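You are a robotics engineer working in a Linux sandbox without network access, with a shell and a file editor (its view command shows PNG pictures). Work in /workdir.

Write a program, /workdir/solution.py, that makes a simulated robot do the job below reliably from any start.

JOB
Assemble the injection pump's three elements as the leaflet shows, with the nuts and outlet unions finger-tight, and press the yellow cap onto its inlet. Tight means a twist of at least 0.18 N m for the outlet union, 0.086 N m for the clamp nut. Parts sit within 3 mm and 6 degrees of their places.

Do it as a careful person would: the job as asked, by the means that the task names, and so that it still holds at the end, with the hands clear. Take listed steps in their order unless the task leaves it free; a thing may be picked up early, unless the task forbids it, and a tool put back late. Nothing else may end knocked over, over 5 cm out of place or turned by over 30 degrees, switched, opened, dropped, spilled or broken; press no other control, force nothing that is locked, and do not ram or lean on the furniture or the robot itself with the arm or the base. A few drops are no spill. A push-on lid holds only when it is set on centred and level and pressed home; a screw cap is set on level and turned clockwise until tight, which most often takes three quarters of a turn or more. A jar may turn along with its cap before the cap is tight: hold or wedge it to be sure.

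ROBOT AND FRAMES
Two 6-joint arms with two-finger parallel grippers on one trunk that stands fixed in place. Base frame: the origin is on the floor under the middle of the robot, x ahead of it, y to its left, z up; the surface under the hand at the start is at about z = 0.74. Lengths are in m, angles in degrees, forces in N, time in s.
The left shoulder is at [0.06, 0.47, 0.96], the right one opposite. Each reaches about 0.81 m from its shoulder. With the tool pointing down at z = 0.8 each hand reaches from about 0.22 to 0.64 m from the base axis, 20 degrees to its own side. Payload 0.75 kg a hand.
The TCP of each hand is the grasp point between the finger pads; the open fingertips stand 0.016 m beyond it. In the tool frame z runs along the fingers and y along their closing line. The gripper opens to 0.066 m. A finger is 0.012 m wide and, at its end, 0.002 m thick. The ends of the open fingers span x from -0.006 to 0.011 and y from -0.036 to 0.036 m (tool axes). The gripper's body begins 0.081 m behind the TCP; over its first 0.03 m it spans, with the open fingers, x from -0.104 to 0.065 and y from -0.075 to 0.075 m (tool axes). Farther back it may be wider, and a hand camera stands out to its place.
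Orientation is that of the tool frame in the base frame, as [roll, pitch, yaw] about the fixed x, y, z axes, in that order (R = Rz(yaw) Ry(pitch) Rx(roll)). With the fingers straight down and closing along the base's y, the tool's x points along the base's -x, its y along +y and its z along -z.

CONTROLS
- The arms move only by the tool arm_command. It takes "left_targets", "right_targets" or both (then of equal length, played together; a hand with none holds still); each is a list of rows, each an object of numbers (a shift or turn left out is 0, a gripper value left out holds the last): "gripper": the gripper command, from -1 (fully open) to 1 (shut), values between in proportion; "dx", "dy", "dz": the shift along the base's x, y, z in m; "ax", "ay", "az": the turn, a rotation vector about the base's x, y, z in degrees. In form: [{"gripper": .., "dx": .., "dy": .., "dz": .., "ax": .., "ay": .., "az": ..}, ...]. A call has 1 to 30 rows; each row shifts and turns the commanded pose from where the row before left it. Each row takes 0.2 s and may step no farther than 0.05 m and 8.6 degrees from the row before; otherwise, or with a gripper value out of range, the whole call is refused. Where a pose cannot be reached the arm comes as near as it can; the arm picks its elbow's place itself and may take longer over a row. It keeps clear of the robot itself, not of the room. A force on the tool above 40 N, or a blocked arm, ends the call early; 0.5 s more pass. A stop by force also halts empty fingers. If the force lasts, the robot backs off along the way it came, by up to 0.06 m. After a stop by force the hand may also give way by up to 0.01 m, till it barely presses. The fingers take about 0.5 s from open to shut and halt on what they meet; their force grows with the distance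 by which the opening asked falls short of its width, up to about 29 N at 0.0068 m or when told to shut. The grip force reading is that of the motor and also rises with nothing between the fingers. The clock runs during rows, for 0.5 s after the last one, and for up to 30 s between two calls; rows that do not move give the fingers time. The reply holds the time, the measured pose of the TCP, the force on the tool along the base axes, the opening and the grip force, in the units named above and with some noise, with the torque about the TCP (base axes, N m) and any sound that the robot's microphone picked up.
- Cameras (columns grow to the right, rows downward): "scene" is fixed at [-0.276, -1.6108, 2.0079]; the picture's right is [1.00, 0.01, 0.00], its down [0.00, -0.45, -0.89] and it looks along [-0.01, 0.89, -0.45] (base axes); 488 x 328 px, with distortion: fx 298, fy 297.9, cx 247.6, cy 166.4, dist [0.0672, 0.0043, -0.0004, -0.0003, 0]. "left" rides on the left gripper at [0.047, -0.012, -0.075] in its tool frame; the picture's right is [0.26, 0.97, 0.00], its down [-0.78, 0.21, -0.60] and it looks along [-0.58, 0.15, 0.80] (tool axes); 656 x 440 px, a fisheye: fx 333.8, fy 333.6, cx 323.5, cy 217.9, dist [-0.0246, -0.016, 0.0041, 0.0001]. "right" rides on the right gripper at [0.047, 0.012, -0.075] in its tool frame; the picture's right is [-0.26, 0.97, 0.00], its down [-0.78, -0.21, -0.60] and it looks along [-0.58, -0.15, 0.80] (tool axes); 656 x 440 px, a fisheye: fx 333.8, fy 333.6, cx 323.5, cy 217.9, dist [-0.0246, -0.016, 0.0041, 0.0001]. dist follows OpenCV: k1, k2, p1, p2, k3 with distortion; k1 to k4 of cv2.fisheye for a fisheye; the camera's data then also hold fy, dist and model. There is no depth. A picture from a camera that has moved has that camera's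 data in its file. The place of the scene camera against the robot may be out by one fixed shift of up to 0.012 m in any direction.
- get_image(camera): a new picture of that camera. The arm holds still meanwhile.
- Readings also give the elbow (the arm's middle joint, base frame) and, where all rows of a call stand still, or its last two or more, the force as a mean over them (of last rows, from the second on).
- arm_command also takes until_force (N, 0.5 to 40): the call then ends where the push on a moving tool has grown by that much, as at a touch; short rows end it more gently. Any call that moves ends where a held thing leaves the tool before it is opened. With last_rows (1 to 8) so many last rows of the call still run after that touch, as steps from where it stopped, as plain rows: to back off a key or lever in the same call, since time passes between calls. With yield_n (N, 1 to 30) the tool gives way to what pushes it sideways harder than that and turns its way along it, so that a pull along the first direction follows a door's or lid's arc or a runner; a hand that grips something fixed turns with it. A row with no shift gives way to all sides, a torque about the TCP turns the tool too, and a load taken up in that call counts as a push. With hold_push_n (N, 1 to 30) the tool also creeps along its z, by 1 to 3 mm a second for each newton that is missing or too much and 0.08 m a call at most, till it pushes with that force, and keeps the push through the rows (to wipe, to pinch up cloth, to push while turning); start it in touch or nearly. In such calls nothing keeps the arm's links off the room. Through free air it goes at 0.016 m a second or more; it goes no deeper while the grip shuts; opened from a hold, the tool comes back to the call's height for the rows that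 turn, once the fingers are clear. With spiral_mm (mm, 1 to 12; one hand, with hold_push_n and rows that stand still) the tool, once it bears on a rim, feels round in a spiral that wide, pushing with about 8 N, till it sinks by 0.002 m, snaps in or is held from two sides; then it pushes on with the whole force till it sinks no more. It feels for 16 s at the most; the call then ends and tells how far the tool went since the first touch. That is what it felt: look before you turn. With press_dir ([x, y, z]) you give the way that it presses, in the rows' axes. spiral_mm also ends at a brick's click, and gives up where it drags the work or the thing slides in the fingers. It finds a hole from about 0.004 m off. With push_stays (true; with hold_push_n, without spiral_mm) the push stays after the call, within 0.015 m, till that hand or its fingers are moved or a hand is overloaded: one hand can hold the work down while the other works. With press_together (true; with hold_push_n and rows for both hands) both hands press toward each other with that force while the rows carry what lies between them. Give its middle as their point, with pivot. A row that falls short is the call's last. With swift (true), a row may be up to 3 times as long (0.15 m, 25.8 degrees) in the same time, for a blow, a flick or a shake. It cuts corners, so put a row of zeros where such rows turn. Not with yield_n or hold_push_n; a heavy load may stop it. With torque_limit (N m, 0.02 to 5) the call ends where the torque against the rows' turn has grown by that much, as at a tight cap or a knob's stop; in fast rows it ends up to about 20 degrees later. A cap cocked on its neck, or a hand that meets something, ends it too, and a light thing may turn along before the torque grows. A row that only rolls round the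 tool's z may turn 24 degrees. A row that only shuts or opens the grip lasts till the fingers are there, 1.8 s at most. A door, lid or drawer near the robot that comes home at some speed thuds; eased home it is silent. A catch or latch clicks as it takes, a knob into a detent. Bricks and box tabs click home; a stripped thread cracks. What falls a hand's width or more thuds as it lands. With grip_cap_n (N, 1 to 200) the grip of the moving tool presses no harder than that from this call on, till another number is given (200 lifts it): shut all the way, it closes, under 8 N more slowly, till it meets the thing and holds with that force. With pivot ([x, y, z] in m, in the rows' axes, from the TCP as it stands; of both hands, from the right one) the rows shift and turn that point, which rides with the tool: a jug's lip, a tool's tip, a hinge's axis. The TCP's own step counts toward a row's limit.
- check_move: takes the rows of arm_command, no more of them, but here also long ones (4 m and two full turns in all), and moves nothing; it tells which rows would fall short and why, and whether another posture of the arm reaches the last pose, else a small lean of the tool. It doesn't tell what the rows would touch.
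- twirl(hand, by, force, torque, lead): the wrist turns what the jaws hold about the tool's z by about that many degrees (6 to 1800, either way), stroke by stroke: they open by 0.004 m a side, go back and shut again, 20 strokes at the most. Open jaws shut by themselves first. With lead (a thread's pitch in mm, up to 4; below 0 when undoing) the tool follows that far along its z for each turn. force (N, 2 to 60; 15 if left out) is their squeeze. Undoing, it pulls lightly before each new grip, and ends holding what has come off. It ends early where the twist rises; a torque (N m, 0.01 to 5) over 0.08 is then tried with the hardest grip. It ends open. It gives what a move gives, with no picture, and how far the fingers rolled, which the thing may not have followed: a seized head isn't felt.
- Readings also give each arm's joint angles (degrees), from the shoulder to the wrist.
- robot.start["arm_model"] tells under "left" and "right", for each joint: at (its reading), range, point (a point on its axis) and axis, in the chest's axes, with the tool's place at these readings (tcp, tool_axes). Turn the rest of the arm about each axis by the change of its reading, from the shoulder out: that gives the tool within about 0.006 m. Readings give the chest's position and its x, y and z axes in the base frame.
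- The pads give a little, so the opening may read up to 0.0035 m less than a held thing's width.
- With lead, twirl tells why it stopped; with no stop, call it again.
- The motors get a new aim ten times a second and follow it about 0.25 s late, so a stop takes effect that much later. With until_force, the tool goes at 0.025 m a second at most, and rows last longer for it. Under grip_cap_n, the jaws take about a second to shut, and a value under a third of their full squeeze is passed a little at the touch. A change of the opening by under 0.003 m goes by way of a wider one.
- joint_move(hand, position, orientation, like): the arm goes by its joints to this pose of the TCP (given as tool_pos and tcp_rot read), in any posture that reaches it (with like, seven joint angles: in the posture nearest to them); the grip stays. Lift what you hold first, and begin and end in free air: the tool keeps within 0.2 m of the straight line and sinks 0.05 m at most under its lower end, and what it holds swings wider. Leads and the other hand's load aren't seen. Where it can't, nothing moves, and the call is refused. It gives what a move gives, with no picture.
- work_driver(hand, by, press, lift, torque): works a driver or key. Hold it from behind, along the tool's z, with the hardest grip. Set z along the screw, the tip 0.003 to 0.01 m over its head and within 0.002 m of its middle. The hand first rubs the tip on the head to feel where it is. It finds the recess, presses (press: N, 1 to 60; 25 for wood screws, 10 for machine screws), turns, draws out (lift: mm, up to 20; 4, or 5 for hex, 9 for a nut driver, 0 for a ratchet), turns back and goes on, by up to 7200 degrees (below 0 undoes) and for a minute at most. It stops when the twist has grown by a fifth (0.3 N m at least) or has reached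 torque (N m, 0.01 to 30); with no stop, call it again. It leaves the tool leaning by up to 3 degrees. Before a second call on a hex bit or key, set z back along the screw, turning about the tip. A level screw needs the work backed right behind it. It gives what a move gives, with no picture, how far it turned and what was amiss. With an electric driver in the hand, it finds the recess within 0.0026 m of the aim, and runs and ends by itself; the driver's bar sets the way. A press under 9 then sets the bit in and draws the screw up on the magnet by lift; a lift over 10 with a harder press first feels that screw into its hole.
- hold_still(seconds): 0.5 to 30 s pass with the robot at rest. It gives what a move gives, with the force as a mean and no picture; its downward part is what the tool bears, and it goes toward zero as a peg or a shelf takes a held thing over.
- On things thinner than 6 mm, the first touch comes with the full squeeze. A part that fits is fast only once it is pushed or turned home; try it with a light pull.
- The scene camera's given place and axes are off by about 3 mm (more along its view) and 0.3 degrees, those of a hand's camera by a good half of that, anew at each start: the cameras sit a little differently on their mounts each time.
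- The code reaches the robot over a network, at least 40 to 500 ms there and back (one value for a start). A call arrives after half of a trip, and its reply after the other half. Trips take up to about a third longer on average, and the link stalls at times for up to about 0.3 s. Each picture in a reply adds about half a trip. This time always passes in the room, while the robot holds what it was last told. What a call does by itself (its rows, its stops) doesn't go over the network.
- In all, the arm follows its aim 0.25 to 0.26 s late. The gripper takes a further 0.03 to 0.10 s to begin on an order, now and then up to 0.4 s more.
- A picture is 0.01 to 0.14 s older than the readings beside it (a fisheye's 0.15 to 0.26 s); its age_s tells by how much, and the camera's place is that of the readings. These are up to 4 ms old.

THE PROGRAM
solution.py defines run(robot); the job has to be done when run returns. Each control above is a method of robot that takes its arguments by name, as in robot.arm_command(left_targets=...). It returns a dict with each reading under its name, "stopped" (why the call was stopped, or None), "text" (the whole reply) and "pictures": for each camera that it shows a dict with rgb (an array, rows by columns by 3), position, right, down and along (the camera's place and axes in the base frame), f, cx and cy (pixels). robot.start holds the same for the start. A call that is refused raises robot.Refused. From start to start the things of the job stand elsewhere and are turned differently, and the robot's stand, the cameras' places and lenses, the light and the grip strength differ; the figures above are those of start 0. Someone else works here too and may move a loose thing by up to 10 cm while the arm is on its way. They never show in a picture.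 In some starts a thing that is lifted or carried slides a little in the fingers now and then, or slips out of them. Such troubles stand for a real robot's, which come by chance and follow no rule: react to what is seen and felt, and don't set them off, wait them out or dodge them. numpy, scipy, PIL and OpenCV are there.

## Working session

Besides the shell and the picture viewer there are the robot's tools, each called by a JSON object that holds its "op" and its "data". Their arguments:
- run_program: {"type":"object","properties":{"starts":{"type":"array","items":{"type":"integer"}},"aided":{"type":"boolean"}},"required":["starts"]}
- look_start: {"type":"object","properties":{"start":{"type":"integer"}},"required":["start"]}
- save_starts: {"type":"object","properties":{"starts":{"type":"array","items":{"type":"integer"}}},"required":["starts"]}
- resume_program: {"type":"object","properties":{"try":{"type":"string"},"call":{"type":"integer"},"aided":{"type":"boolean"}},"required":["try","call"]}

Start 0 reads:
t: 0.0
left_tool_pos: [0.3735, 0.1862, 1.0184]
left_tcp_rot: [179.3, -0.7, 179.8]
left_wrist_force: [0.4, 0.0, -0.1]
left_torque: [-0.04, -0.02, 0.03]
left_grip_width: 0.0658
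left_gripper_force: 0.2
left_joint angles: [42.2, 13.3, 0.0, 80.5, 0.0, 87.2, 42.0]
left_elbow: [0.1561, 0.3859, 1.2381]
right_tool_pos: [0.28, -0.0695, 1.0722]
right_tcp_rot: [-179.2, -0.4, -179.7]
right_wrist_force: [-1.0, -0.8, -0.6]
right_torque: [0.04, -0.02, -0.02]
right_grip_width: 0.0658
right_gripper_force: 0.1
right_joint angles: [61.3, 21.4, 0.0, 58.2, 0.0, 101.3, 60.9]
right_elbow: [0.1384, -0.3239, 1.2151]
chest position: [0.0, -0.0001, 0.9598]
chest axes: [[1.0, 0.0, 0.0], [0.0, 1.0, 0.0], [0.0, 0.0, 1.0]]
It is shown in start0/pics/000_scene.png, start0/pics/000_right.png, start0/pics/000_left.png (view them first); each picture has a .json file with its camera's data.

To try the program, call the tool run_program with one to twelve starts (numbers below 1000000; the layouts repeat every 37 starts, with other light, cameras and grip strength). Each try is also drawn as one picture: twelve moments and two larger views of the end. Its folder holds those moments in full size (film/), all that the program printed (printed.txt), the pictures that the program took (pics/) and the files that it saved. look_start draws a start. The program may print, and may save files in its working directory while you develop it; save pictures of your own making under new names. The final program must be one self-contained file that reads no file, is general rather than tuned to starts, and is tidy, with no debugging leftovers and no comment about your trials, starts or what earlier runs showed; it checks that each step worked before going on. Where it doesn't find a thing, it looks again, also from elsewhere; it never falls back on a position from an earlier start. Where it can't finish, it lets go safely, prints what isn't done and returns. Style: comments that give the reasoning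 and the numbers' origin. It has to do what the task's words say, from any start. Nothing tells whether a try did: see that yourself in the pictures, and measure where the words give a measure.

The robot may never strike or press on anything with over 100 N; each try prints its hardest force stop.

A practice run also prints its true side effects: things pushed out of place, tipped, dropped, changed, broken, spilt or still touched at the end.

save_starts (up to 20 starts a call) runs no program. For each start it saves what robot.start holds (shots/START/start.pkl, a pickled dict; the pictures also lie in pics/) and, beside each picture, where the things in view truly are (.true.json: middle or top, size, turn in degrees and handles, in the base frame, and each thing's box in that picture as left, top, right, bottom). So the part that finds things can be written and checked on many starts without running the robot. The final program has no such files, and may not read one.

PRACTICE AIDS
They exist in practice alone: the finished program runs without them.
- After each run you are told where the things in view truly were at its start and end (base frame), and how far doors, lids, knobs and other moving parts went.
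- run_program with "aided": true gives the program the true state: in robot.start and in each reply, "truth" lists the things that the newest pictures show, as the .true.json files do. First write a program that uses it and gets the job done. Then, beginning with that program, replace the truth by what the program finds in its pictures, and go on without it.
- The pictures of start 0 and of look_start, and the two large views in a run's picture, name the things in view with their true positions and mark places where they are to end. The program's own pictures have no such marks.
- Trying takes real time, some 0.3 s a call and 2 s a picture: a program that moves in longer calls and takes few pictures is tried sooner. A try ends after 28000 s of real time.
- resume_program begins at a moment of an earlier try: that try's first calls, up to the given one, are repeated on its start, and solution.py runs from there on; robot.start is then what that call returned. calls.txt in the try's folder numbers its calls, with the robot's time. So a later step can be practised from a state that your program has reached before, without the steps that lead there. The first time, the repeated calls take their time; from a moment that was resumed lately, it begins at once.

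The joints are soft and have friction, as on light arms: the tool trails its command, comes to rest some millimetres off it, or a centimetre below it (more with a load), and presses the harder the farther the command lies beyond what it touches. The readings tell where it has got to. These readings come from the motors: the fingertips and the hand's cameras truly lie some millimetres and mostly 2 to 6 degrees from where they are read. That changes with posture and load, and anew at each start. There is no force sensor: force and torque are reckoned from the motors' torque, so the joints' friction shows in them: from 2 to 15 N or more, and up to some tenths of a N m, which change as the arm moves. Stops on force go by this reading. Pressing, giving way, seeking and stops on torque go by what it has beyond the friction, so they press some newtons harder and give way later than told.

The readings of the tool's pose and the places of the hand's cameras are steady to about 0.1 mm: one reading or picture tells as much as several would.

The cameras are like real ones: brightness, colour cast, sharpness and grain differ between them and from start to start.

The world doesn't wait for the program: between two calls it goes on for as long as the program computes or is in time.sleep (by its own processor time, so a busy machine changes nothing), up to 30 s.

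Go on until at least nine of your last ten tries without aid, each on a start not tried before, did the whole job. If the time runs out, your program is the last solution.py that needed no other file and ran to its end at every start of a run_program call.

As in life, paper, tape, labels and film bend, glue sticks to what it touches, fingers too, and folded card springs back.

```bash
cd /workdir; ls -laR . | head -50; for f in start0/pics/*.json; do echo $f; cat $f; echo; done; nproc; free -g; python3 -V; pip list 2>/dev/null
```

```text
.:
total 16
drwxr-xr-x  4 agent agent 4096 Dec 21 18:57 .
drwxr-xr-x 22 root  root  4096 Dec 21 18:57 ..
drwxr-xr-x  2 agent agent 4096 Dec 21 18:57 pics
drwxr-xr-x  3 agent agent 4096 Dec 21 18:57 start0

./pics:
total 8
drwxr-xr-x 2 agent agent 4096 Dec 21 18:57 .
drwxr-xr-x 4 agent agent 4096 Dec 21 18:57 ..

./start0:
total 12
drwxr-xr-x 3 agent agent 4096 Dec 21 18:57 .
drwxr-xr-x 4 agent agent 4096 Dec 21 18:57 ..
drwxr-xr-x 2 agent agent 4096 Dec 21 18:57 pics

./start0/pics:
total 936
drwxr-xr-x 2 agent agent   4096 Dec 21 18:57 .
drwxr-xr-x 3 agent agent   4096 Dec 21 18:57 ..
-rw-r--r-- 1 agent agent    274 Jan  1  1970 000_left.json
-rw-r--r-- 1 agent agent 363759 Jan  1  1970 000_left.png
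-rw-r--r-- 1 agent agent    276 Jan  1  1970 000_right.json
-rw-r--r-- 1 agent agent 348818 Jan  1  1970 000_right.png
-rw-r--r-- 1 agent agent    274 Jan  1  1970 000_scene.json
-rw-r--r-- 1 agent agent 219087 Jan  1  1970 000_scene.png
start0/pics/000_left.json
{"position": [0.3278, 0.1737, 1.0943], "right": [-0.2538, 0.9671, 0.0137], "down": [0.7828, 0.1971, 0.5902], "along": [0.5682, 0.1605, -0.8072], "f": 333.8, "cx": 323.5, "cy": 217.9, "fy": 333.6, "dist": [-0.0246, -0.016, 0.0041, 0.0001], "model": "fisheye", "age_s": 0.194}
start0/pics/000_right.json
{"position": [0.2338, -0.0565, 1.1472], "right": [0.2503, 0.9681, -0.0158], "down": [0.7806, -0.192, 0.5948], "along": [0.5727, -0.1612, -0.8037], "f": 333.8, "cx": 323.5, "cy": 217.9, "fy": 333.6, "dist": [-0.0246, -0.016, 0.0041, 0.0001], "model": "fisheye", "age_s": 0.236}
start0/pics/000_scene.json
{"position": [-0.276, -1.6108, 2.0079], "right": [1.0, 0.0098, 0.0], "down": [0.0044, -0.4531, -0.8915], "along": [-0.0087, 0.8914, -0.4531], "f": 298.0, "cx": 247.6, "cy": 166.4, "fy": 297.9, "dist": [0.0672, 0.0043, -0.0004, -0.0003, 0], "model": "radial", "age_s": 0.033}
2
               total        used        free      shared  buff/cache   available
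Mem:               3           0           3           0           0           3
Swap:              0           0           0
Python 3.13.15
```

View /workdir/start0/pics/000_scene.png

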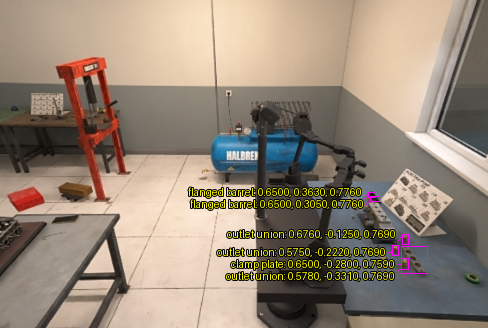

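View /workdir/start0/pics/000_right.png

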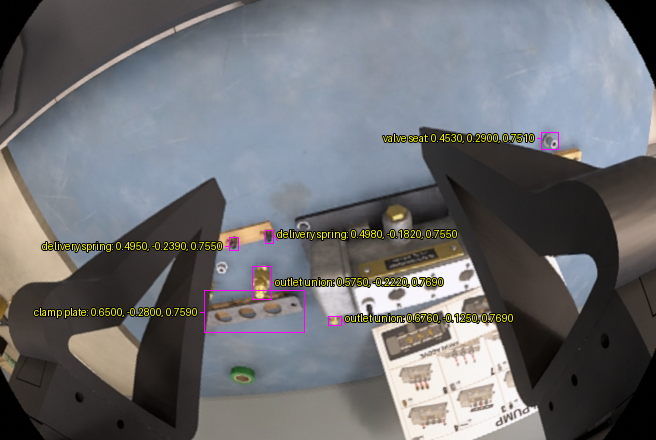

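View /workdir/start0/pics/000_left.png

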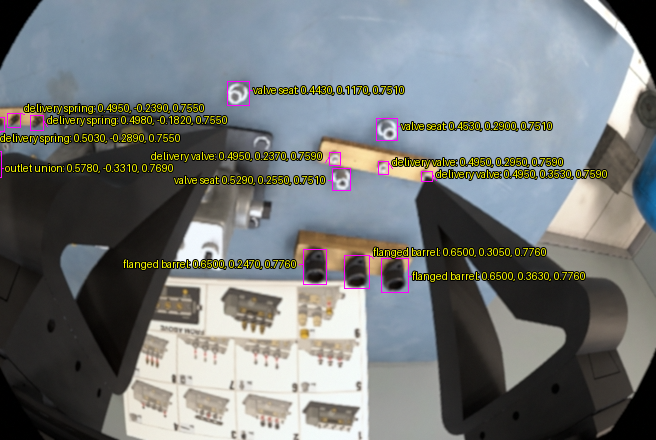

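{"op": "save_starts", "data": {"starts": [0,1,2,3,4,5,6,7,8,9,10,11,12,13,14,15,16,17,18,19]}}

```text
shots/0: start.pkl, pics/000_scene.true.json, pics/000_right.true.json, pics/000_left.true.json
shots/1: start.pkl, pics/000_scene.true.json, pics/000_right.true.json, pics/000_left.true.json
shots/2: start.pkl, pics/000_scene.true.json, pics/000_right.true.json, pics/000_left.true.json
shots/3: start.pkl, pics/000_scene.true.json, pics/000_right.true.json, pics/000_left.true.json
shots/4: start.pkl, pics/000_scene.true.json, pics/000_right.true.json, pics/000_left.true.json
shots/5: start.pkl, pics/000_scene.true.json, pics/000_right.true.json, pics/000_left.true.json
shots/6: start.pkl, pics/000_scene.true.json, pics/000_right.true.json, pics/000_left.true.json
shots/7: start.pkl, pics/000_scene.true.json, pics/000_right.true.json, pics/000_left.true.json
shots/8: start.pkl, pics/000_scene.true.json, pics/000_right.true.json, pics/000_left.true.json
shots/9: start.pkl, pics/000_scene.true.json, pics/000_right.true.json, pics/000_left.true.json
shots/10: start.pkl, pics/000_scene.true.json, pics/000_right.true.json, pics/000_left.true.json
shots/11: start.pkl, pics/000_scene.true.json, pics/000_right.true.json, pics/000_left.true.json
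shots/12: start.pkl, pics/000_scene.true.json, pics/000_right.true.json, pics/000_left.true.json
shots/13: start.pkl, pics/000_scene.true.json, pics/000_right.true.json, pics/000_left.true.json
shots/14: start.pkl, pics/000_scene.true.json, pics/000_right.true.json, pics/000_left.true.json
shots/15: start.pkl, pics/000_scene.true.json, pics/000_right.true.json, pics/000_left.true.json
shots/16: start.pkl, pics/000_scene.true.json, pics/000_right.true.json, pics/000_left.true.json
shots/17: start.pkl, pics/000_scene.true.json, pics/000_right.true.json, pics/000_left.true.json
shots/18: start.pkl, pics/000_scene.true.json, pics/000_right.true.json, pics/000_left.true.json
shots/19: start.pkl, pics/000_scene.true.json, pics/000_right.true.json, pics/000_left.true.json
```

{"op": "look_start", "data": {"start": 1}}

```text
t: 0.0
left_tool_pos: [0.3994, 0.2224, 1.0189]
left_tcp_rot: [179.4, -0.7, 179.9]
left_wrist_force: [-0.1, -0.6, -1.0]
left_torque: [0.02, -0.04, 0.01]
left_grip_width: 0.0662
left_gripper_force: 0.0
left_joint angles: [36.1, 12.7, 0.0, 81.3, -0.1, 87.0, 36.0]
left_elbow: [0.1625, 0.3953, 1.2402]
right_tool_pos: [0.2803, -0.0676, 1.0764]
right_tcp_rot: [-179.2, -0.4, -179.7]
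right_wrist_force: [-0.4, 0.4, -0.3]
right_torque: [-0.02, 0.02, 0.01]
right_grip_width: 0.0658
right_gripper_force: 0.0
right_joint angles: [61.3, 22.2, 0.0, 56.1, 0.0, 102.6, 61.0]
right_elbow: [0.1411, -0.3209, 1.213]
chest position: [-0.0001, 0.0002, 0.9599]
chest axes: [[1.0, 0.0, 0.0], [0.0, 1.0, 0.0], [0.0, 0.0, 1.0]]
pictures: runs/002_start1/pics/000_scene.png, runs/002_start1/pics/000_right.png, runs/002_start1/pics/000_left.png
```

View /workdir/runs/002_start1/pics/000_left.png

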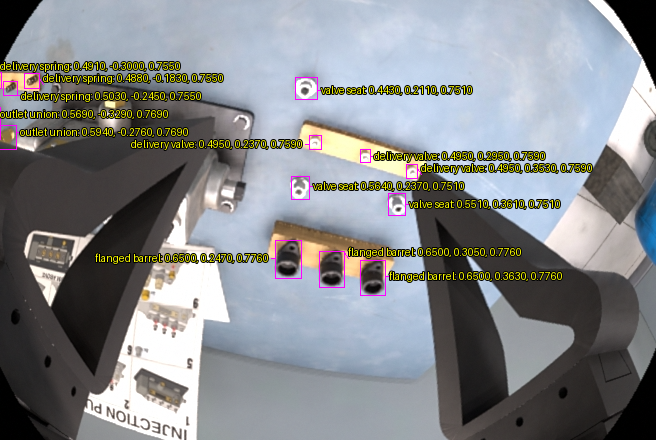

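View /workdir/runs/002_start1/pics/000_right.png

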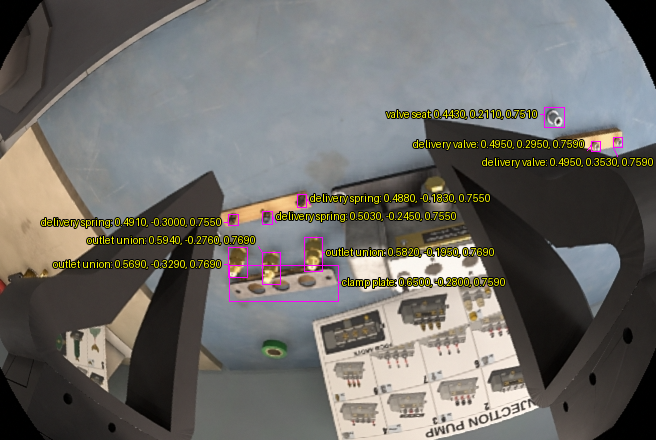

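```bash
cd /workdir; cat > tab.py <<'E'
import json,pickle,sys
for s in range(20):
    t=json.load(open(f'shots/{s}/pics/000_left.true.json'))['things']
    st=pickle.load(open(f'shots/{s}/start.pkl','rb'))
    d={}
    for x in t: d.setdefault(x['name'],[]).append(x['centre']+[x['yaw']])
    print(s, st['left_tool_pos'], st['right_tool_pos'], st['chest position'], st['pictures']['left']['f'],st['pictures']['left']['rgb'].shape,st['pictures']['scene']['position'])
    for k,v in d.items(): print('   ',k,v)
E
python3 tab.py
```

```text
0 [0.3735, 0.1862, 1.0184] [0.28, -0.0695, 1.0722] [0.0, -0.0001, 0.9598] 333.8 (440, 656, 3) [-0.276  -1.6108  2.0079]
    flanged barrel [[0.65, 0.363, 0.776, -90.0], [0.65, 0.305, 0.776, -90.0], [0.65, 0.247, 0.776, -90.0]]
    valve seat [[0.453, 0.29, 0.751, -72.0], [0.529, 0.255, 0.751, -97.0], [0.443, 0.117, 0.751, -79.0]]
    delivery valve [[0.495, 0.353, 0.759, -90.0], [0.495, 0.295, 0.759, -90.0], [0.495, 0.237, 0.759, -90.0]]
    delivery spring [[0.498, -0.182, 0.755, -103.0], [0.495, -0.239, 0.755, -89.0], [0.503, -0.289, 0.755, -84.0]]
    clamp plate [[0.65, -0.28, 0.759, -90.0]]
    outlet union [[0.676, -0.125, 0.769, -80.0], [0.575, -0.222, 0.769, -90.0], [0.578, -0.331, 0.769, -101.0]]
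1 [0.3994, 0.2224, 1.0189] [0.2803, -0.0676, 1.0764] [-0.0001, 0.0002, 0.9599] 333.8 (440, 656, 3) [ 0.2469 -1.1824  1.6255]
    flanged barrel [[0.65, 0.363, 0.776, -90.0], [0.65, 0.305, 0.776, -90.0], [0.65, 0.247, 0.776, -90.0]]
    valve seat [[0.551, 0.361, 0.751, -93.0], [0.443, 0.211, 0.751, -110.0], [0.564, 0.237, 0.751, -118.0]]
    delivery valve [[0.495, 0.353, 0.759, -90.0], [0.495, 0.295, 0.759, -90.0], [0.495, 0.237, 0.759, -90.0]]
    delivery spring [[0.488, -0.183, 0.755, -84.0], [0.503, -0.245, 0.755, -83.0], [0.491, -0.3, 0.755, -83.0]]
    clamp plate [[0.65, -0.28, 0.759, -90.0]]
    outlet union [[0.582, -0.195, 0.769, -71.0], [0.594, -0.276, 0.769, -83.0], [0.569, -0.329, 0.769, -93.0]]
2 [0.3096, 0.7339, 1.0616] [0.2718, -0.0981, 1.0881] [-0.0, -0.0, 0.9602] 333.8 (440, 656, 3) [ 0.2157 -1.1625  1.8117]
    flanged barrel [[0.65, 0.363, 0.776, -90.0], [0.65, 0.305, 0.776, -90.0], [0.65, 0.247, 0.776, -90.0]]
    delivery valve [[0.495, 0.353, 0.759, -90.0], [0.495, 0.295, 0.759, -90.0], [0.495, 0.237, 0.759, -90.0]]
    delivery spring [[0.487, -0.206, 0.755, -89.0], [0.501, -0.259, 0.755, -94.0], [0.492, -0.296, 0.755, -97.0]]
    valve seat [[0.545, 0.208, 0.751, -97.0]]
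    clamp plate [[0.65, -0.28, 0.759, -90.0]]
    outlet union [[0.443, -0.076, 0.769, -74.0], [0.595, -0.205, 0.769, -71.0], [0.465, -0.359, 0.769, -87.0]]
    clamp nut [[0.552, -0.295, 0.746, -115.0]]
3 [0.2981, 0.1903, 1.1194] [0.3364, -0.101, 1.0178] [-0.0, -0.0, 0.9601] 333.8 (440, 656, 3) [ 0.1431 -1.2125  1.6435]
    flanged barrel [[0.65, 0.363, 0.776, -90.0], [0.65, 0.305, 0.776, -90.0], [0.65, 0.247, 0.776, -90.0]]
    valve seat [[0.443, 0.368, 0.751, -72.0], [0.547, 0.335, 0.751, -101.0], [0.559, 0.26, 0.751, -123.0]]
    delivery spring [[0.497, -0.22, 0.755, -89.0], [0.494, -0.272, 0.755, -96.0], [0.495, -0.308, 0.755, -90.0]]
    delivery valve [[0.495, 0.295, 0.759, -90.0]]
    clamp plate [[0.65, -0.28, 0.759, -90.0]]
    outlet union [[0.448, -0.084, 0.769, -75.0], [0.561, -0.241, 0.769, -113.0], [0.575, -0.317, 0.769, -64.0]]
    clamp nut [[0.455, -0.359, 0.746, -54.0]]
    dust cap [[0.598, 0.463, 0.748, -100.0]]
4 [0.356, 0.2185, 1.0194] [0.2787, -0.0748, 1.0714] [0.0001, 0.0001, 0.9599] 333.8 (440, 656, 3) [-0.9451 -2.0979  1.8792]
    flanged barrel [[0.65, 0.363, 0.776, -90.0], [0.65, 0.305, 0.776, -90.0], [0.65, 0.247, 0.776, -90.0]]
    valve seat [[0.552, 0.343, 0.751, -76.0], [0.455, 0.253, 0.751, -83.0], [0.54, 0.225, 0.751, -79.0]]
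    delivery valve [[0.495, 0.353, 0.759, -90.0], [0.495, 0.295, 0.759, -90.0], [0.495, 0.237, 0.759, -90.0]]
    delivery spring [[0.504, -0.183, 0.755, -93.0], [0.488, -0.221, 0.755, -95.0], [0.488, -0.258, 0.755, -95.0]]
    clamp plate [[0.65, -0.28, 0.759, -90.0]]
    outlet union [[0.585, -0.217, 0.769, -91.0], [0.585, -0.265, 0.769, -106.0], [0.547, -0.33, 0.769, -103.0]]
5 [0.3189, 0.1522, 1.0189] [0.3394, -0.0959, 1.0457] [0.0001, -0.0001, 0.9601] 333.8 (440, 656, 3) [-0.2154 -1.993   2.1587]
    flanged barrel [[0.65, 0.363, 0.776, -90.0], [0.65, 0.305, 0.776, -90.0], [0.65, 0.247, 0.776, -90.0]]
    valve seat [[0.457, 0.366, 0.751, -77.0], [0.574, 0.318, 0.751, -70.0], [0.555, 0.261, 0.751, -52.0]]
    delivery valve [[0.495, 0.353, 0.759, -90.0], [0.495, 0.295, 0.759, -90.0], [0.495, 0.237, 0.759, -90.0]]
    delivery spring [[0.487, -0.209, 0.755, -96.0], [0.497, -0.259, 0.755, -79.0], [0.503, -0.298, 0.755, -85.0]]
    clamp plate [[0.65, -0.28, 0.759, -90.0]]
    outlet union [[0.449, -0.099, 0.769, -94.0], [0.554, -0.223, 0.769, -122.0], [0.579, -0.319, 0.769, -94.0]]
6 [0.3013, 0.1852, 1.1279] [0.342, -0.0856, 1.0177] [-0.0003, -0.0001, 0.96] 333.8 (440, 656, 3) [-2.3695 -0.5604  2.0491]
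    flanged barrel [[0.65, 0.363, 0.776, -90.0], [0.65, 0.305, 0.776, -90.0], [0.65, 0.247, 0.776, -90.0]]
    valve seat [[0.459, 0.301, 0.751, -68.0], [0.466, 0.202, 0.751, -95.0], [0.649, 0.187, 0.751, -118.0]]
    delivery valve [[0.495, 0.353, 0.759, -90.0], [0.495, 0.295, 0.759, -90.0], [0.495, 0.237, 0.759, -90.0]]
    delivery spring [[0.5, -0.212, 0.755, -83.0], [0.498, -0.264, 0.755, -95.0], [0.495, -0.297, 0.755, -86.0]]
    clamp plate [[0.65, -0.28, 0.759, -90.0]]
    outlet union [[0.586, -0.185, 0.769, -74.0], [0.579, -0.258, 0.769, -84.0], [0.442, -0.356, 0.769, -116.0]]
7 [0.312, 0.167, 1.0843] [0.328, -0.1295, 1.0476] [-0.0, 0.0, 0.96] 333.8 (440, 656, 3) [-2.0821  2.5232  2.3027]
    flanged barrel [[0.65, 0.363, 0.776, -90.0], [0.65, 0.305, 0.776, -90.0], [0.65, 0.247, 0.776, -90.0]]
    valve seat [[0.54, 0.36, 0.751, -60.0], [0.555, 0.288, 0.751, -107.0], [0.594, 0.235, 0.751, -93.0]]
    delivery valve [[0.495, 0.353, 0.759, -90.0], [0.495, 0.295, 0.759, -90.0], [0.495, 0.237, 0.759, -90.0]]
    delivery spring [[0.496, -0.192, 0.755, -94.0], [0.495, -0.265, 0.755, -85.0], [0.491, -0.32, 0.755, -89.0]]
    clamp plate [[0.65, -0.28, 0.759, -90.0]]
    outlet union [[0.444, -0.164, 0.769, -96.0], [0.596, -0.232, 0.769, -93.0], [0.575, -0.298, 0.769, -71.0]]
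8 [0.3742, 0.1857, 1.0184] [0.3295, -0.1254, 1.0183] [-0.0001, 0.0, 0.96] 333.8 (440, 656, 3) [ 0.0837 -1.6687  1.6649]
    flanged barrel [[0.65, 0.363, 0.776, -90.0], [0.65, 0.305, 0.776, -90.0], [0.65, 0.247, 0.776, -90.0]]
    valve seat [[0.455, 0.375, 0.751, -54.0], [0.44, 0.306, 0.751, -63.0], [0.451, 0.145, 0.751, -90.0]]
    delivery spring [[0.487, -0.197, 0.755, -85.0], [0.5, -0.226, 0.755, -82.0], [0.503, -0.299, 0.755, -88.0]]
    delivery valve [[0.495, 0.295, 0.759, -90.0], [0.495, 0.237, 0.759, -90.0]]
    clamp plate [[0.65, -0.28, 0.759, -90.0]]
    outlet union [[0.594, -0.196, 0.769, -93.0], [0.451, -0.139, 0.769, -54.0], [0.584, -0.33, 0.769, -115.0]]
    clamp nut [[0.433, -0.311, 0.746, -111.0]]
9 [0.3168, 0.1568, 1.0477] [0.3411, -0.0875, 1.018] [-0.0001, -0.0002, 0.9599] 333.8 (440, 656, 3) [-0.0552 -1.6758  1.6084]
    flanged barrel [[0.65, 0.363, 0.776, -90.0], [0.65, 0.305, 0.776, -90.0], [0.65, 0.247, 0.776, -90.0]]
    valve seat [[0.551, 0.346, 0.751, -89.0], [0.455, 0.242, 0.751, -85.0], [0.481, 0.2, 0.751, -59.0]]
    delivery valve [[0.495, 0.353, 0.759, -90.0], [0.495, 0.295, 0.759, -90.0], [0.495, 0.237, 0.759, -90.0]]
    delivery spring [[0.503, -0.197, 0.755, -97.0], [0.499, -0.258, 0.755, -91.0], [0.488, -0.294, 0.755, -97.0]]
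    clamp plate [[0.65, -0.28, 0.759, -90.0]]
    outlet union [[0.558, -0.216, 0.769, -74.0], [0.544, -0.275, 0.769, -94.0], [0.539, -0.326, 0.769, -86.0]]
10 [0.2582, 0.1296, 1.103] [0.3392, -0.0945, 1.0182] [0.0001, 0.0001, 0.9599] 333.8 (440, 656, 3) [ 0.1281 -1.3014  1.669 ]
    flanged barrel [[0.65, 0.363, 0.776, -90.0], [0.65, 0.305, 0.776, -90.0], [0.65, 0.247, 0.776, -90.0]]
    valve seat [[0.573, 0.333, 0.751, -93.0], [0.56, 0.277, 0.751, -84.0], [0.591, 0.225, 0.751, -115.0]]
    delivery valve [[0.495, 0.353, 0.759, -90.0]]
    delivery spring [[0.493, -0.202, 0.755, -86.0], [0.499, -0.239, 0.755, -90.0]]
    clamp plate [[0.65, -0.28, 0.759, -90.0]]
    outlet union [[0.576, -0.204, 0.769, -122.0], [0.582, -0.282, 0.769, -98.0], [0.454, -0.36, 0.769, -101.0]]
    dust cap [[0.462, 0.328, 0.748, -84.0]]
11 [0.3091, 0.172, 1.1061] [0.2714, -0.0982, 1.0689] [0.0, 0.0002, 0.9601] 333.8 (440, 656, 3) [-1.7289 -1.1368  1.8791]
    flanged barrel [[0.65, 0.363, 0.776, -90.0], [0.65, 0.305, 0.776, -90.0], [0.65, 0.247, 0.776, -90.0]]
    valve seat [[0.446, 0.301, 0.751, -65.0], [0.445, 0.187, 0.751, -110.0], [0.519, 0.197, 0.751, -83.0]]
    delivery valve [[0.495, 0.353, 0.759, -90.0], [0.495, 0.237, 0.759, -90.0]]
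    delivery spring [[0.494, -0.206, 0.755, -88.0], [0.488, -0.269, 0.755, -97.0], [0.486, -0.301, 0.755, -90.0]]
    clamp plate [[0.65, -0.28, 0.759, -90.0]]
    outlet union [[0.581, -0.172, 0.769, -93.0], [0.587, -0.275, 0.769, -108.0], [0.586, -0.339, 0.769, -102.0]]
    clamp nut [[0.452, -0.404, 0.746, -103.0]]
12 [0.375, 0.2439, 1.0191] [0.2688, -0.1053, 1.0639] [-0.0002, 0.0, 0.9599] 333.8 (440, 656, 3) [-0.8708 -1.6791  1.9098]
    flanged barrel [[0.65, 0.363, 0.776, -90.0], [0.65, 0.305, 0.776, -90.0], [0.65, 0.247, 0.776, -90.0]]
    valve seat [[0.515, 0.394, 0.751, -52.0], [0.538, 0.299, 0.751, -90.0], [0.572, 0.228, 0.751, -119.0]]
    delivery valve [[0.495, 0.353, 0.759, -90.0], [0.495, 0.295, 0.759, -90.0], [0.495, 0.237, 0.759, -90.0]]
    delivery spring [[0.496, -0.202, 0.755, -87.0], [0.49, -0.279, 0.755, -95.0], [0.495, -0.308, 0.755, -90.0]]
    clamp plate [[0.65, -0.28, 0.759, -90.0]]
    outlet union [[0.574, -0.2, 0.769, -119.0], [0.582, -0.282, 0.769, -82.0], [0.57, -0.333, 0.769, -100.0]]
13 [0.3588, 0.2136, 1.0193] [0.3366, -0.1038, 1.0185] [0.0, 0.0001, 0.9599] 333.8 (440, 656, 3) [-0.9574 -1.2899  2.1086]
    flanged barrel [[0.65, 0.363, 0.776, -90.0], [0.65, 0.305, 0.776, -90.0], [0.65, 0.247, 0.776, -90.0]]
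    valve seat [[0.549, 0.338, 0.751, -68.0], [0.534, 0.278, 0.751, -113.0], [0.575, 0.235, 0.751, -93.0]]
    delivery valve [[0.495, 0.353, 0.759, -90.0], [0.495, 0.295, 0.759, -90.0], [0.495, 0.237, 0.759, -90.0]]
    delivery spring [[0.499, -0.22, 0.755, -82.0], [0.491, -0.258, 0.755, -79.0], [0.49, -0.3, 0.755, -90.0]]
    clamp plate [[0.65, -0.28, 0.759, -90.0]]
    outlet union [[0.549, -0.213, 0.769, -70.0], [0.592, -0.278, 0.769, -80.0], [0.594, -0.341, 0.769, -78.0]]
14 [0.3255, 0.1365, 1.0186] [0.3192, -0.1502, 1.0193] [0.0, -0.0001, 0.96] 333.8 (440, 656, 3) [ 0.0133 -1.5902  1.8721]
    flanged barrel [[0.65, 0.363, 0.776, -90.0], [0.65, 0.305, 0.776, -90.0], [0.65, 0.247, 0.776, -90.0]]
    valve seat [[0.455, 0.325, 0.751, -52.0], [0.534, 0.317, 0.751, -63.0]]
    delivery valve [[0.495, 0.353, 0.759, -90.0], [0.495, 0.295, 0.759, -90.0], [0.495, 0.237, 0.759, -90.0]]
    delivery spring [[0.497, -0.22, 0.755, -78.0], [0.489, -0.261, 0.755, -89.0], [0.491, -0.318, 0.755, -89.0]]
    clamp plate [[0.65, -0.28, 0.759, -90.0]]
    outlet union [[0.553, -0.201, 0.769, -85.0], [0.564, -0.276, 0.769, -103.0], [0.578, -0.331, 0.769, -95.0]]
    clamp nut [[0.538, -0.435, 0.746, -96.0]]
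15 [0.3137, 0.1629, 1.0471] [0.3434, -0.0788, 1.0178] [-0.0, 0.0002, 0.96] 333.8 (440, 656, 3) [-0.3032 -1.689   1.6685]
    flanged barrel [[0.65, 0.363, 0.776, -90.0], [0.65, 0.305, 0.776, -90.0], [0.65, 0.247, 0.776, -90.0]]
    valve seat [[0.59, 0.364, 0.751, -93.0], [0.45, 0.284, 0.751, -90.0]]
    delivery spring [[0.495, -0.192, 0.755, -90.0], [0.489, -0.223, 0.755, -94.0], [0.487, -0.316, 0.755, -94.0]]
    delivery valve [[0.495, 0.295, 0.759, -90.0], [0.495, 0.237, 0.759, -90.0]]
    clamp plate [[0.65, -0.28, 0.759, -90.0]]
    outlet union [[0.568, -0.188, 0.769, -85.0], [0.597, -0.277, 0.769, -83.0], [0.538, -0.342, 0.769, -92.0]]
    clamp nut [[0.414, -0.365, 0.746, -67.0]]
    dust cap [[0.434, 0.391, 0.748, -123.0]]
16 [0.3204, 0.1502, 1.0613] [0.2646, -0.1145, 1.0847] [-0.0, -0.0, 0.96] 333.8 (440, 656, 3) [-0.2243 -1.604   1.9482]
    flanged barrel [[0.65, 0.363, 0.776, -90.0], [0.65, 0.305, 0.776, -90.0], [0.65, 0.247, 0.776, -90.0]]
    valve seat [[0.585, 0.347, 0.751, -86.0], [0.539, 0.325, 0.751, -88.0], [0.442, 0.121, 0.751, -93.0]]
    delivery valve [[0.495, 0.353, 0.759, -90.0], [0.495, 0.295, 0.759, -90.0], [0.495, 0.237, 0.759, -90.0]]
    delivery spring [[0.501, -0.183, 0.755, -94.0], [0.493, -0.286, 0.755, -103.0]]
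    clamp plate [[0.65, -0.28, 0.759, -90.0]]
    outlet union [[0.599, -0.198, 0.769, -89.0], [0.552, -0.212, 0.769, -94.0], [0.442, -0.259, 0.769, -112.0]]
    clamp nut [[0.383, -0.397, 0.746, -81.0]]
17 [0.3914, 0.2651, 1.059] [0.3272, -0.1315, 1.0188] [-0.0001, -0.0, 0.9599] 333.8 (440, 656, 3) [-0.1358 -0.0186  1.4802]
    flanged barrel [[0.65, 0.363, 0.776, -90.0], [0.65, 0.305, 0.776, -90.0], [0.65, 0.247, 0.776, -90.0]]
    valve seat [[0.57, 0.336, 0.751, -103.0], [0.506, 0.2, 0.751, -115.0], [0.448, 0.163, 0.751, -73.0]]
    delivery valve [[0.495, 0.353, 0.759, -90.0], [0.495, 0.295, 0.759, -90.0], [0.495, 0.237, 0.759, -90.0]]
    delivery spring [[0.497, -0.205, 0.755, -86.0], [0.495, -0.25, 0.755, -90.0], [0.489, -0.319, 0.755, -84.0]]
    clamp plate [[0.65, -0.28, 0.759, -90.0]]
    outlet union [[0.596, -0.181, 0.769, -90.0], [0.453, -0.16, 0.769, -64.0], [0.587, -0.254, 0.769, -99.0]]
18 [0.3204, 0.148, 1.0563] [0.2797, -0.0732, 1.0882] [-0.0, -0.0002, 0.9599] 333.8 (440, 656, 3) [ 0.1038 -1.5057  2.0321]
    flanged barrel [[0.65, 0.363, 0.776, -90.0], [0.65, 0.305, 0.776, -90.0], [0.65, 0.247, 0.776, -90.0]]
    delivery spring [[0.49, -0.201, 0.755, -75.0], [0.496, -0.231, 0.755, -92.0], [0.499, -0.27, 0.755, -68.0]]
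    valve seat [[0.53, 0.236, 0.751, -106.0], [0.461, 0.197, 0.751, -94.0]]
    delivery valve [[0.495, 0.295, 0.759, -90.0], [0.495, 0.237, 0.759, -90.0]]
    clamp plate [[0.65, -0.28, 0.759, -90.0]]
    outlet union [[0.586, -0.208, 0.769, -60.0], [0.664, -0.137, 0.769, -100.0], [0.574, -0.346, 0.769, -99.0]]
    clamp nut [[0.522, -0.427, 0.746, -86.0], [0.479, -0.399, 0.746, -108.0]]
19 [0.2653, 0.1142, 1.071] [0.3423, -0.0825, 1.0179] [-0.0002, -0.0001, 0.96] 333.8 (440, 656, 3) [-0.1077 -1.2862  1.7311]
    flanged barrel [[0.65, 0.363, 0.776, -90.0], [0.65, 0.305, 0.776, -90.0], [0.65, 0.247, 0.776, -90.0]]
    valve seat [[0.514, 0.397, 0.751, -116.0], [0.447, 0.285, 0.751, -121.0], [0.531, 0.203, 0.751, -70.0]]
    delivery valve [[0.495, 0.353, 0.759, -90.0], [0.495, 0.295, 0.759, -90.0], [0.495, 0.237, 0.759, -90.0]]
    delivery spring [[0.5, -0.215, 0.755, -104.0], [0.499, -0.258, 0.755, -96.0]]
    clamp plate [[0.65, -0.28, 0.759, -90.0]]
    outlet union [[0.446, -0.093, 0.769, -63.0], [0.566, -0.189, 0.769, -64.0], [0.582, -0.247, 0.769, -114.0]]
    clamp nut [[0.44, -0.291, 0.746, -55.0]]
```

```bash
cd /workdir; cat > mont.py <<'E'
import sys,cv2,numpy as np
def mont(files,out,cols=3,scale=1.0):
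    ims=[cv2.imread(f) if isinstance(f,str) else f for f in files]
    ims=[cv2.resize(i,None,fx=scale,fy=scale,interpolation=cv2.INTER_CUBIC if scale>1 else cv2.INTER_AREA) for i in ims]
    h=max(i.shape[0] for i in ims); w=max(i.shape[1] for i in ims)
    rows=(len(ims)+cols-1)//cols
    M=np.zeros((rows*h,cols*w,3),np.uint8)
    for k,i in enumerate(ims):
        M[(k//cols)*h:(k//cols)*h+i.shape[0],(k%cols)*w:(k%cols)*w+i.shape[1]]=i
    cv2.imwrite(out,M)
if __name__=='__main__':
    mont(sys.argv[4:],sys.argv[1],int(sys.argv[2]),float(sys.argv[3]))
E
python3 mont.py pics/m1.png 3 1 shots/{2,3,4}/pics/000_left.png shots/{2,3,4}/pics/000_right.png shots/{2,3,4}/pics/000_scene.png
```

```text
(no output)
```

View /workdir/pics/m1.png

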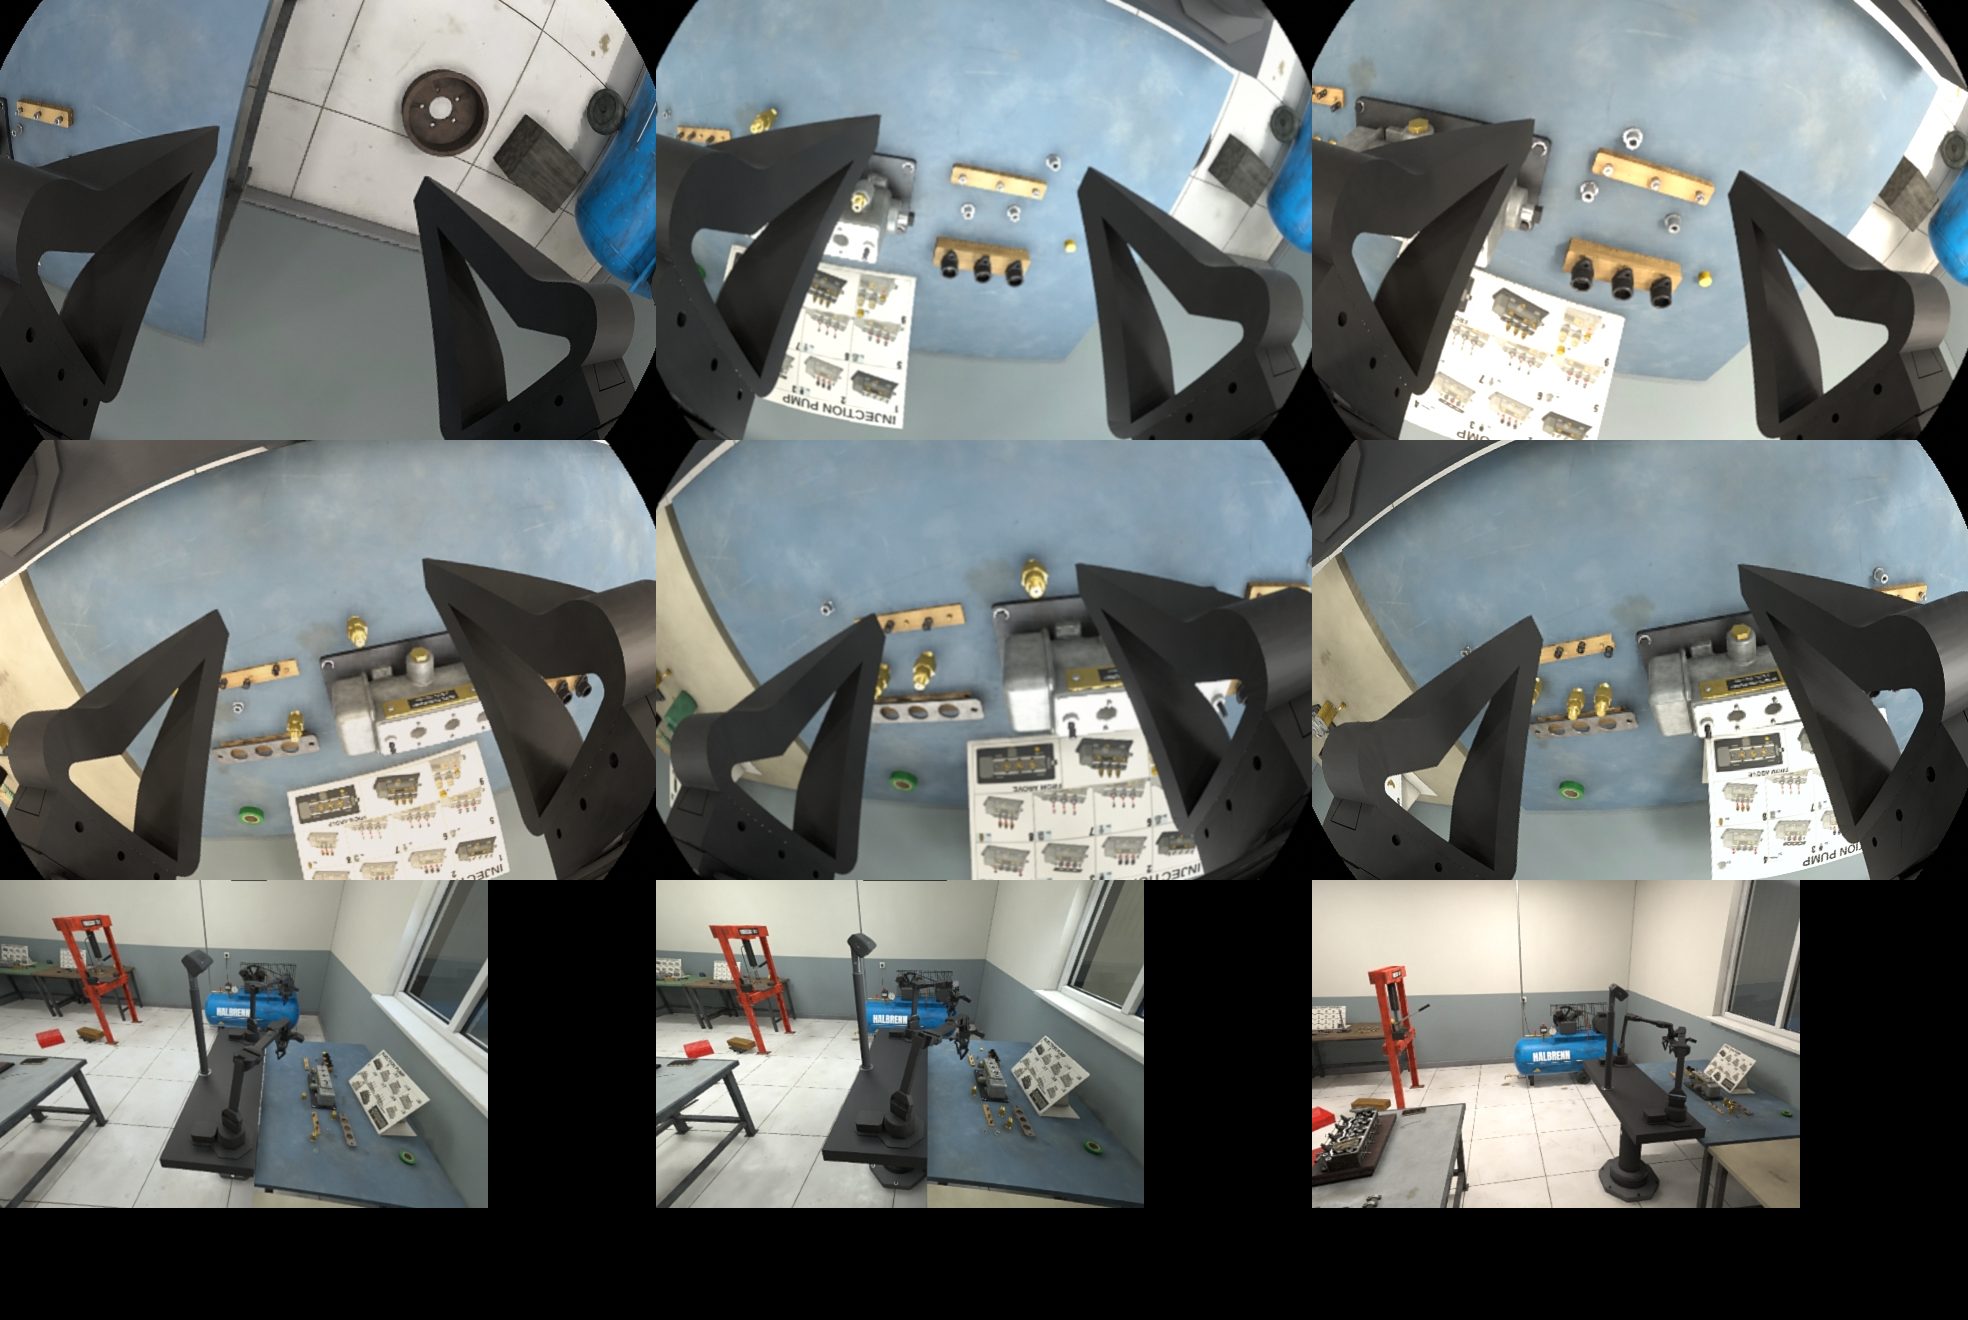

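```bash
cd /workdir; cat > solution.py <<'E'
import numpy as np, os, sys, pickle
from scipy.spatial.transform import Rotation as Rot
def pose(r,h):
    return np.array(r[h+'_tool_pos']), Rot.from_euler('xyz',r[h+'_tcp_rot'],degrees=True)
def down(yaw=0,pitch=0):
    return Rot.from_euler('z',yaw,degrees=True)*Rot.from_euler('y',-pitch,degrees=True)*Rot.from_euler('y',180,degrees=True)
def run(robot):
    print(os.getcwd(), os.listdir('.'), [a for a in dir(robot) if not a.startswith('__')])
    last=[robot.start]
    cmd={h:pose(robot.start,h) for h in ('left','right')}
    def go(h,p,R,g=None):
        p0,R0=cmd[h]
        d=np.array(p)-p0; rv=(R*R0.inv()).as_rotvec(degrees=True)
        n=int(max(1,np.ceil(np.linalg.norm(d)/0.03),np.ceil(np.linalg.norm(rv)/6)))
        row=dict(dx=d[0]/n,dy=d[1]/n,dz=d[2]/n,ax=rv[0]/n,ay=rv[1]/n,az=rv[2]/n)
        if g is not None: row['gripper']=g
        r=robot.arm_command(**{h+'_targets':[row]*n+[{'dx':0}]*2})
        cmd[h]=(np.array(p),R)
        p1,R1=pose(r,h)
        print('go',h,p,'err',np.round((p1-p)*1000,1),np.round((R1*R.inv()).as_rotvec(degrees=True),1),r['stopped'],r[h+'_wrist_force'],list(r['pictures']))
        last[0]=r
        return r
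    r=go('right',[0.35,-0.35,1.05],down())
    print(r['text'])
    print({k:v for k,v in r.items() if k not in('pictures','text')})
    r=go('left',[0.55,0.10,1.02],down(0,30))
    r=robot.get_image(camera='left'); print(r['text']); print(r.keys())
    for p,pi in [([0.64,0.14,1.02],30),([0.64,0.05,1.02],30),([0.64,-0.02,1.02],30),([0.64,0.14,0.96],20),([0.64,0.05,0.96],20),([0.64,-0.02,0.96],20),([0.55,0.05,0.96],0),([0.55,0.05,0.96],-25),([0.45,0.05,0.92],0),([0.45,0.3,0.86],0),([0.6,0.3,0.86],0),([0.65,0.3,0.86],-20)]:
        go('left',p,down(0,pi))
        robot.get_image(camera='left')
    go('left',[0.4,0.3,1.0],down())
    for p,pi in [([0.45,-0.25,0.86],0),([0.6,-0.25,0.86],0),([0.45,-0.38,0.86],0),([0.55,-0.05,0.96],0)]:
        go('right',p,down(0,pi))
        robot.get_image(camera='right')
    robot.get_image(camera='scene')
E
```

```text
(no output)
```

{"op": "run_program", "data": {"starts": [0], "aided": true}}

```text
start 0: the program ran to its end; ended at 52 s after 37 calls; force stops 0; side effects: none; picture: runs/003_start0/film.png
truly, at the start (base frame, m): flanged barrel middle [0.65, 0.363, 0.776], turned -90.0 degrees; valve seat middle [0.453, 0.29, 0.751], turned -72.0 degrees; delivery valve middle [0.495, 0.353, 0.759], turned -90.0 degrees; delivery spring middle [0.498, -0.182, 0.755], turned -103.0 degrees; flanged barrel middle [0.65, 0.305, 0.776], turned -90.0 degrees; valve seat middle [0.529, 0.255, 0.751], turned -97.0 degrees; delivery valve middle [0.495, 0.295, 0.759], turned -90.0 degrees; delivery spring middle [0.495, -0.239, 0.755], turned -89.0 degrees; flanged barrel middle [0.65, 0.247, 0.776], turned -90.0 degrees; valve seat middle [0.443, 0.117, 0.751], turned -79.0 degrees; delivery valve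 middle [0.495, 0.237, 0.759], turned -90.0 degrees; delivery spring middle [0.503, -0.289, 0.755], turned -84.0 degrees; clamp plate middle [0.65, -0.28, 0.759], turned -90.0 degrees; outlet union middle [0.676, -0.125, 0.769], turned -80.0 degrees; outlet union middle [0.575, -0.222, 0.769], turned -90.0 degrees; outlet union middle [0.578, -0.331, 0.769], turned -101.0 degrees
truly, at the end (base frame, m): flanged barrel middle [0.65, 0.363, 0.776], turned -90.0 degrees; valve seat middle [0.453, 0.29, 0.751], turned -72.0 degrees; delivery valve middle [0.495, 0.353, 0.759], turned -90.0 degrees; delivery spring middle [0.498, -0.182, 0.755], turned -103.0 degrees; flanged barrel middle [0.65, 0.305, 0.776], turned -90.0 degrees; valve seat middle [0.529, 0.255, 0.751], turned -97.0 degrees; delivery valve middle [0.495, 0.295, 0.759], turned -90.0 degrees; delivery spring middle [0.495, -0.239, 0.755], turned -89.0 degrees; flanged barrel middle [0.65, 0.247, 0.776], turned -90.0 degrees; valve seat middle [0.443, 0.117, 0.751], turned -79.0 degrees; delivery valve middle [0.495, 0.237, 0.759], turned -90.0 degrees; delivery spring middle [0.503, -0.289, 0.755], turned -84.0 degrees; clamp plate middle [0.65, -0.28, 0.759], turned -90.0 degrees; outlet union middle [0.676, -0.125, 0.769], turned -80.0 degrees; outlet union middle [0.575, -0.222, 0.769], turned -90.0 degrees; outlet union middle [0.578, -0.331, 0.769], turned -101.0 degrees
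_top_z': [0.746, 0.773]}, {'name': 'delivery spring', 'centre': [0.503, -0.289, 0.755], 'size': [0.012, 0.012, 0.018], 'yaw': -84.0, 'tilt': 0, 'foot_top_z': [0.746, 0.764]}, {'name': 'clamp plate', 'centre': [0.65, -0.28, 0.759], 'size': [0.204, 0.044, 0.006], 'yaw': -90.0, 'tilt': 0, 'foot_top_z': [0.756, 0.762]}, {'name': 'outlet union', 'centre': [0.676, -0.125, 0.769], 'size': [0.03, 0.026, 0.058], 'yaw': -80.0, 'tilt': 0, 'foot_top_z': [0.74, 0.798]}, {'name': 'outlet union', 'centre': [0.575, -0.222, 0.769], 'size': [0.03, 0.026, 0.058], 'yaw': -90.0, 'tilt': 0, 'foot_top_z': [0.74, 0.798]}, {'name': 'outlet union', 'centre': [0.578, -0.331, 0.769], 'size': [0.03, 0.026, 0.058], 'yaw': -101.0, 'tilt': 0, 'foot_top_z': [0.74, 0.798]}]}
go left [0.55, 0.1, 1.02] err [ 0.8  1.  -3.2] [ 0.   0.6 -0.1] None [-12.4, 11.8, -5.1] []
taken
dict_keys(['stopped', 'text', 'taken', 'truth', 'pictures'])
go left [0.64, 0.14, 1.02] err [-41.8 -17.4  -1.3] [-0.2  0.2 -0.1] None [-5.3, 4.8, -0.2] []
go left [0.64, 0.05, 1.02] err [-42.5  71.2  -1.9] [-0.2  0.2 -0.2] None [-4.9, 4.3, -0.3] []
go left [0.64, -0.02, 1.02] err [-43.4 139.8  -2.5] [-0.2  0.2 -0.3] None [-4.5, 3.2, -0.9] []
go left [0.64, 0.14, 0.96] err [-49.2 140.1 -14.7] [-0.2  1.2  0. ] None [14.1, -5.6, 1.2] []
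go left [0.64, 0.05, 0.96] err [-48.9 141.2  -1.2] [-0.6  0.3 -0.5] None [-14.2, 8.1, -3.5] []
go left [0.64, -0.02, 0.96] err [-49.5 146.5  -1.8] [-0.5  0.3 -0.6] None [-9.1, 7.0, -1.5] []
go left [0.55, 0.05, 0.96] err [-47.  146.2 -11. ] [ 0.3  0.5 -0.2] None [13.3, -8.7, 0.7] []
go left [0.55, 0.05, 0.96] err [-49.8 147.1   0.3] [-0.2 -5.5  0.3] None [-7.4, 3.7, -0.9] []
go left [0.45, 0.05, 0.92] err [-51.4 149.4  -5.1] [ 0.4 -4.8 -0.2] None [8.3, -6.8, -0.4] []
go left [0.45, 0.3, 0.86] err [-50.6 149.4   0.2] [-0.6 -5.1 -0.1] None [7.0, -0.6, -1.9] []
go left [0.6, 0.3, 0.86] err [-52.7 146.5   0.2] [-0.6 -5.3 -0.1] None [-10.5, 0.3, -0.2] []
go left [0.65, 0.3, 0.86] err [-49.4 146.2  -1.4] [-0.6 -5.2 -0. ] None [-19.5, 0.4, -1.9] []
go left [0.4, 0.3, 1.0] err [-46.7 147.8   2.5] [-0.9 -5.5 -0.1] None [6.6, -0.4, 1.7] []
go right [0.45, -0.25, 0.86] err [-7.1 -5.1  4.2] [ 0.3  0.5 -0. ] None [-7.1, -4.6, 0.9] []
go right [0.6, -0.25, 0.86] err [-0.3 -2.2  3.7] [ 0.8 -0.4 -0.2] None [1.3, 0.9, 2.2] []
go right [0.45, -0.38, 0.86] err [-3.8  0.1 -5.1] [ 0.5  1.1 -0.1] None [9.9, 3.3, -2.4] []
go right [0.55, -0.05, 0.96] err [-26.8 -75.3 -41.2] [-0.8  1.9  0.1] None [8.2, 5.8, -3.7] []
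```

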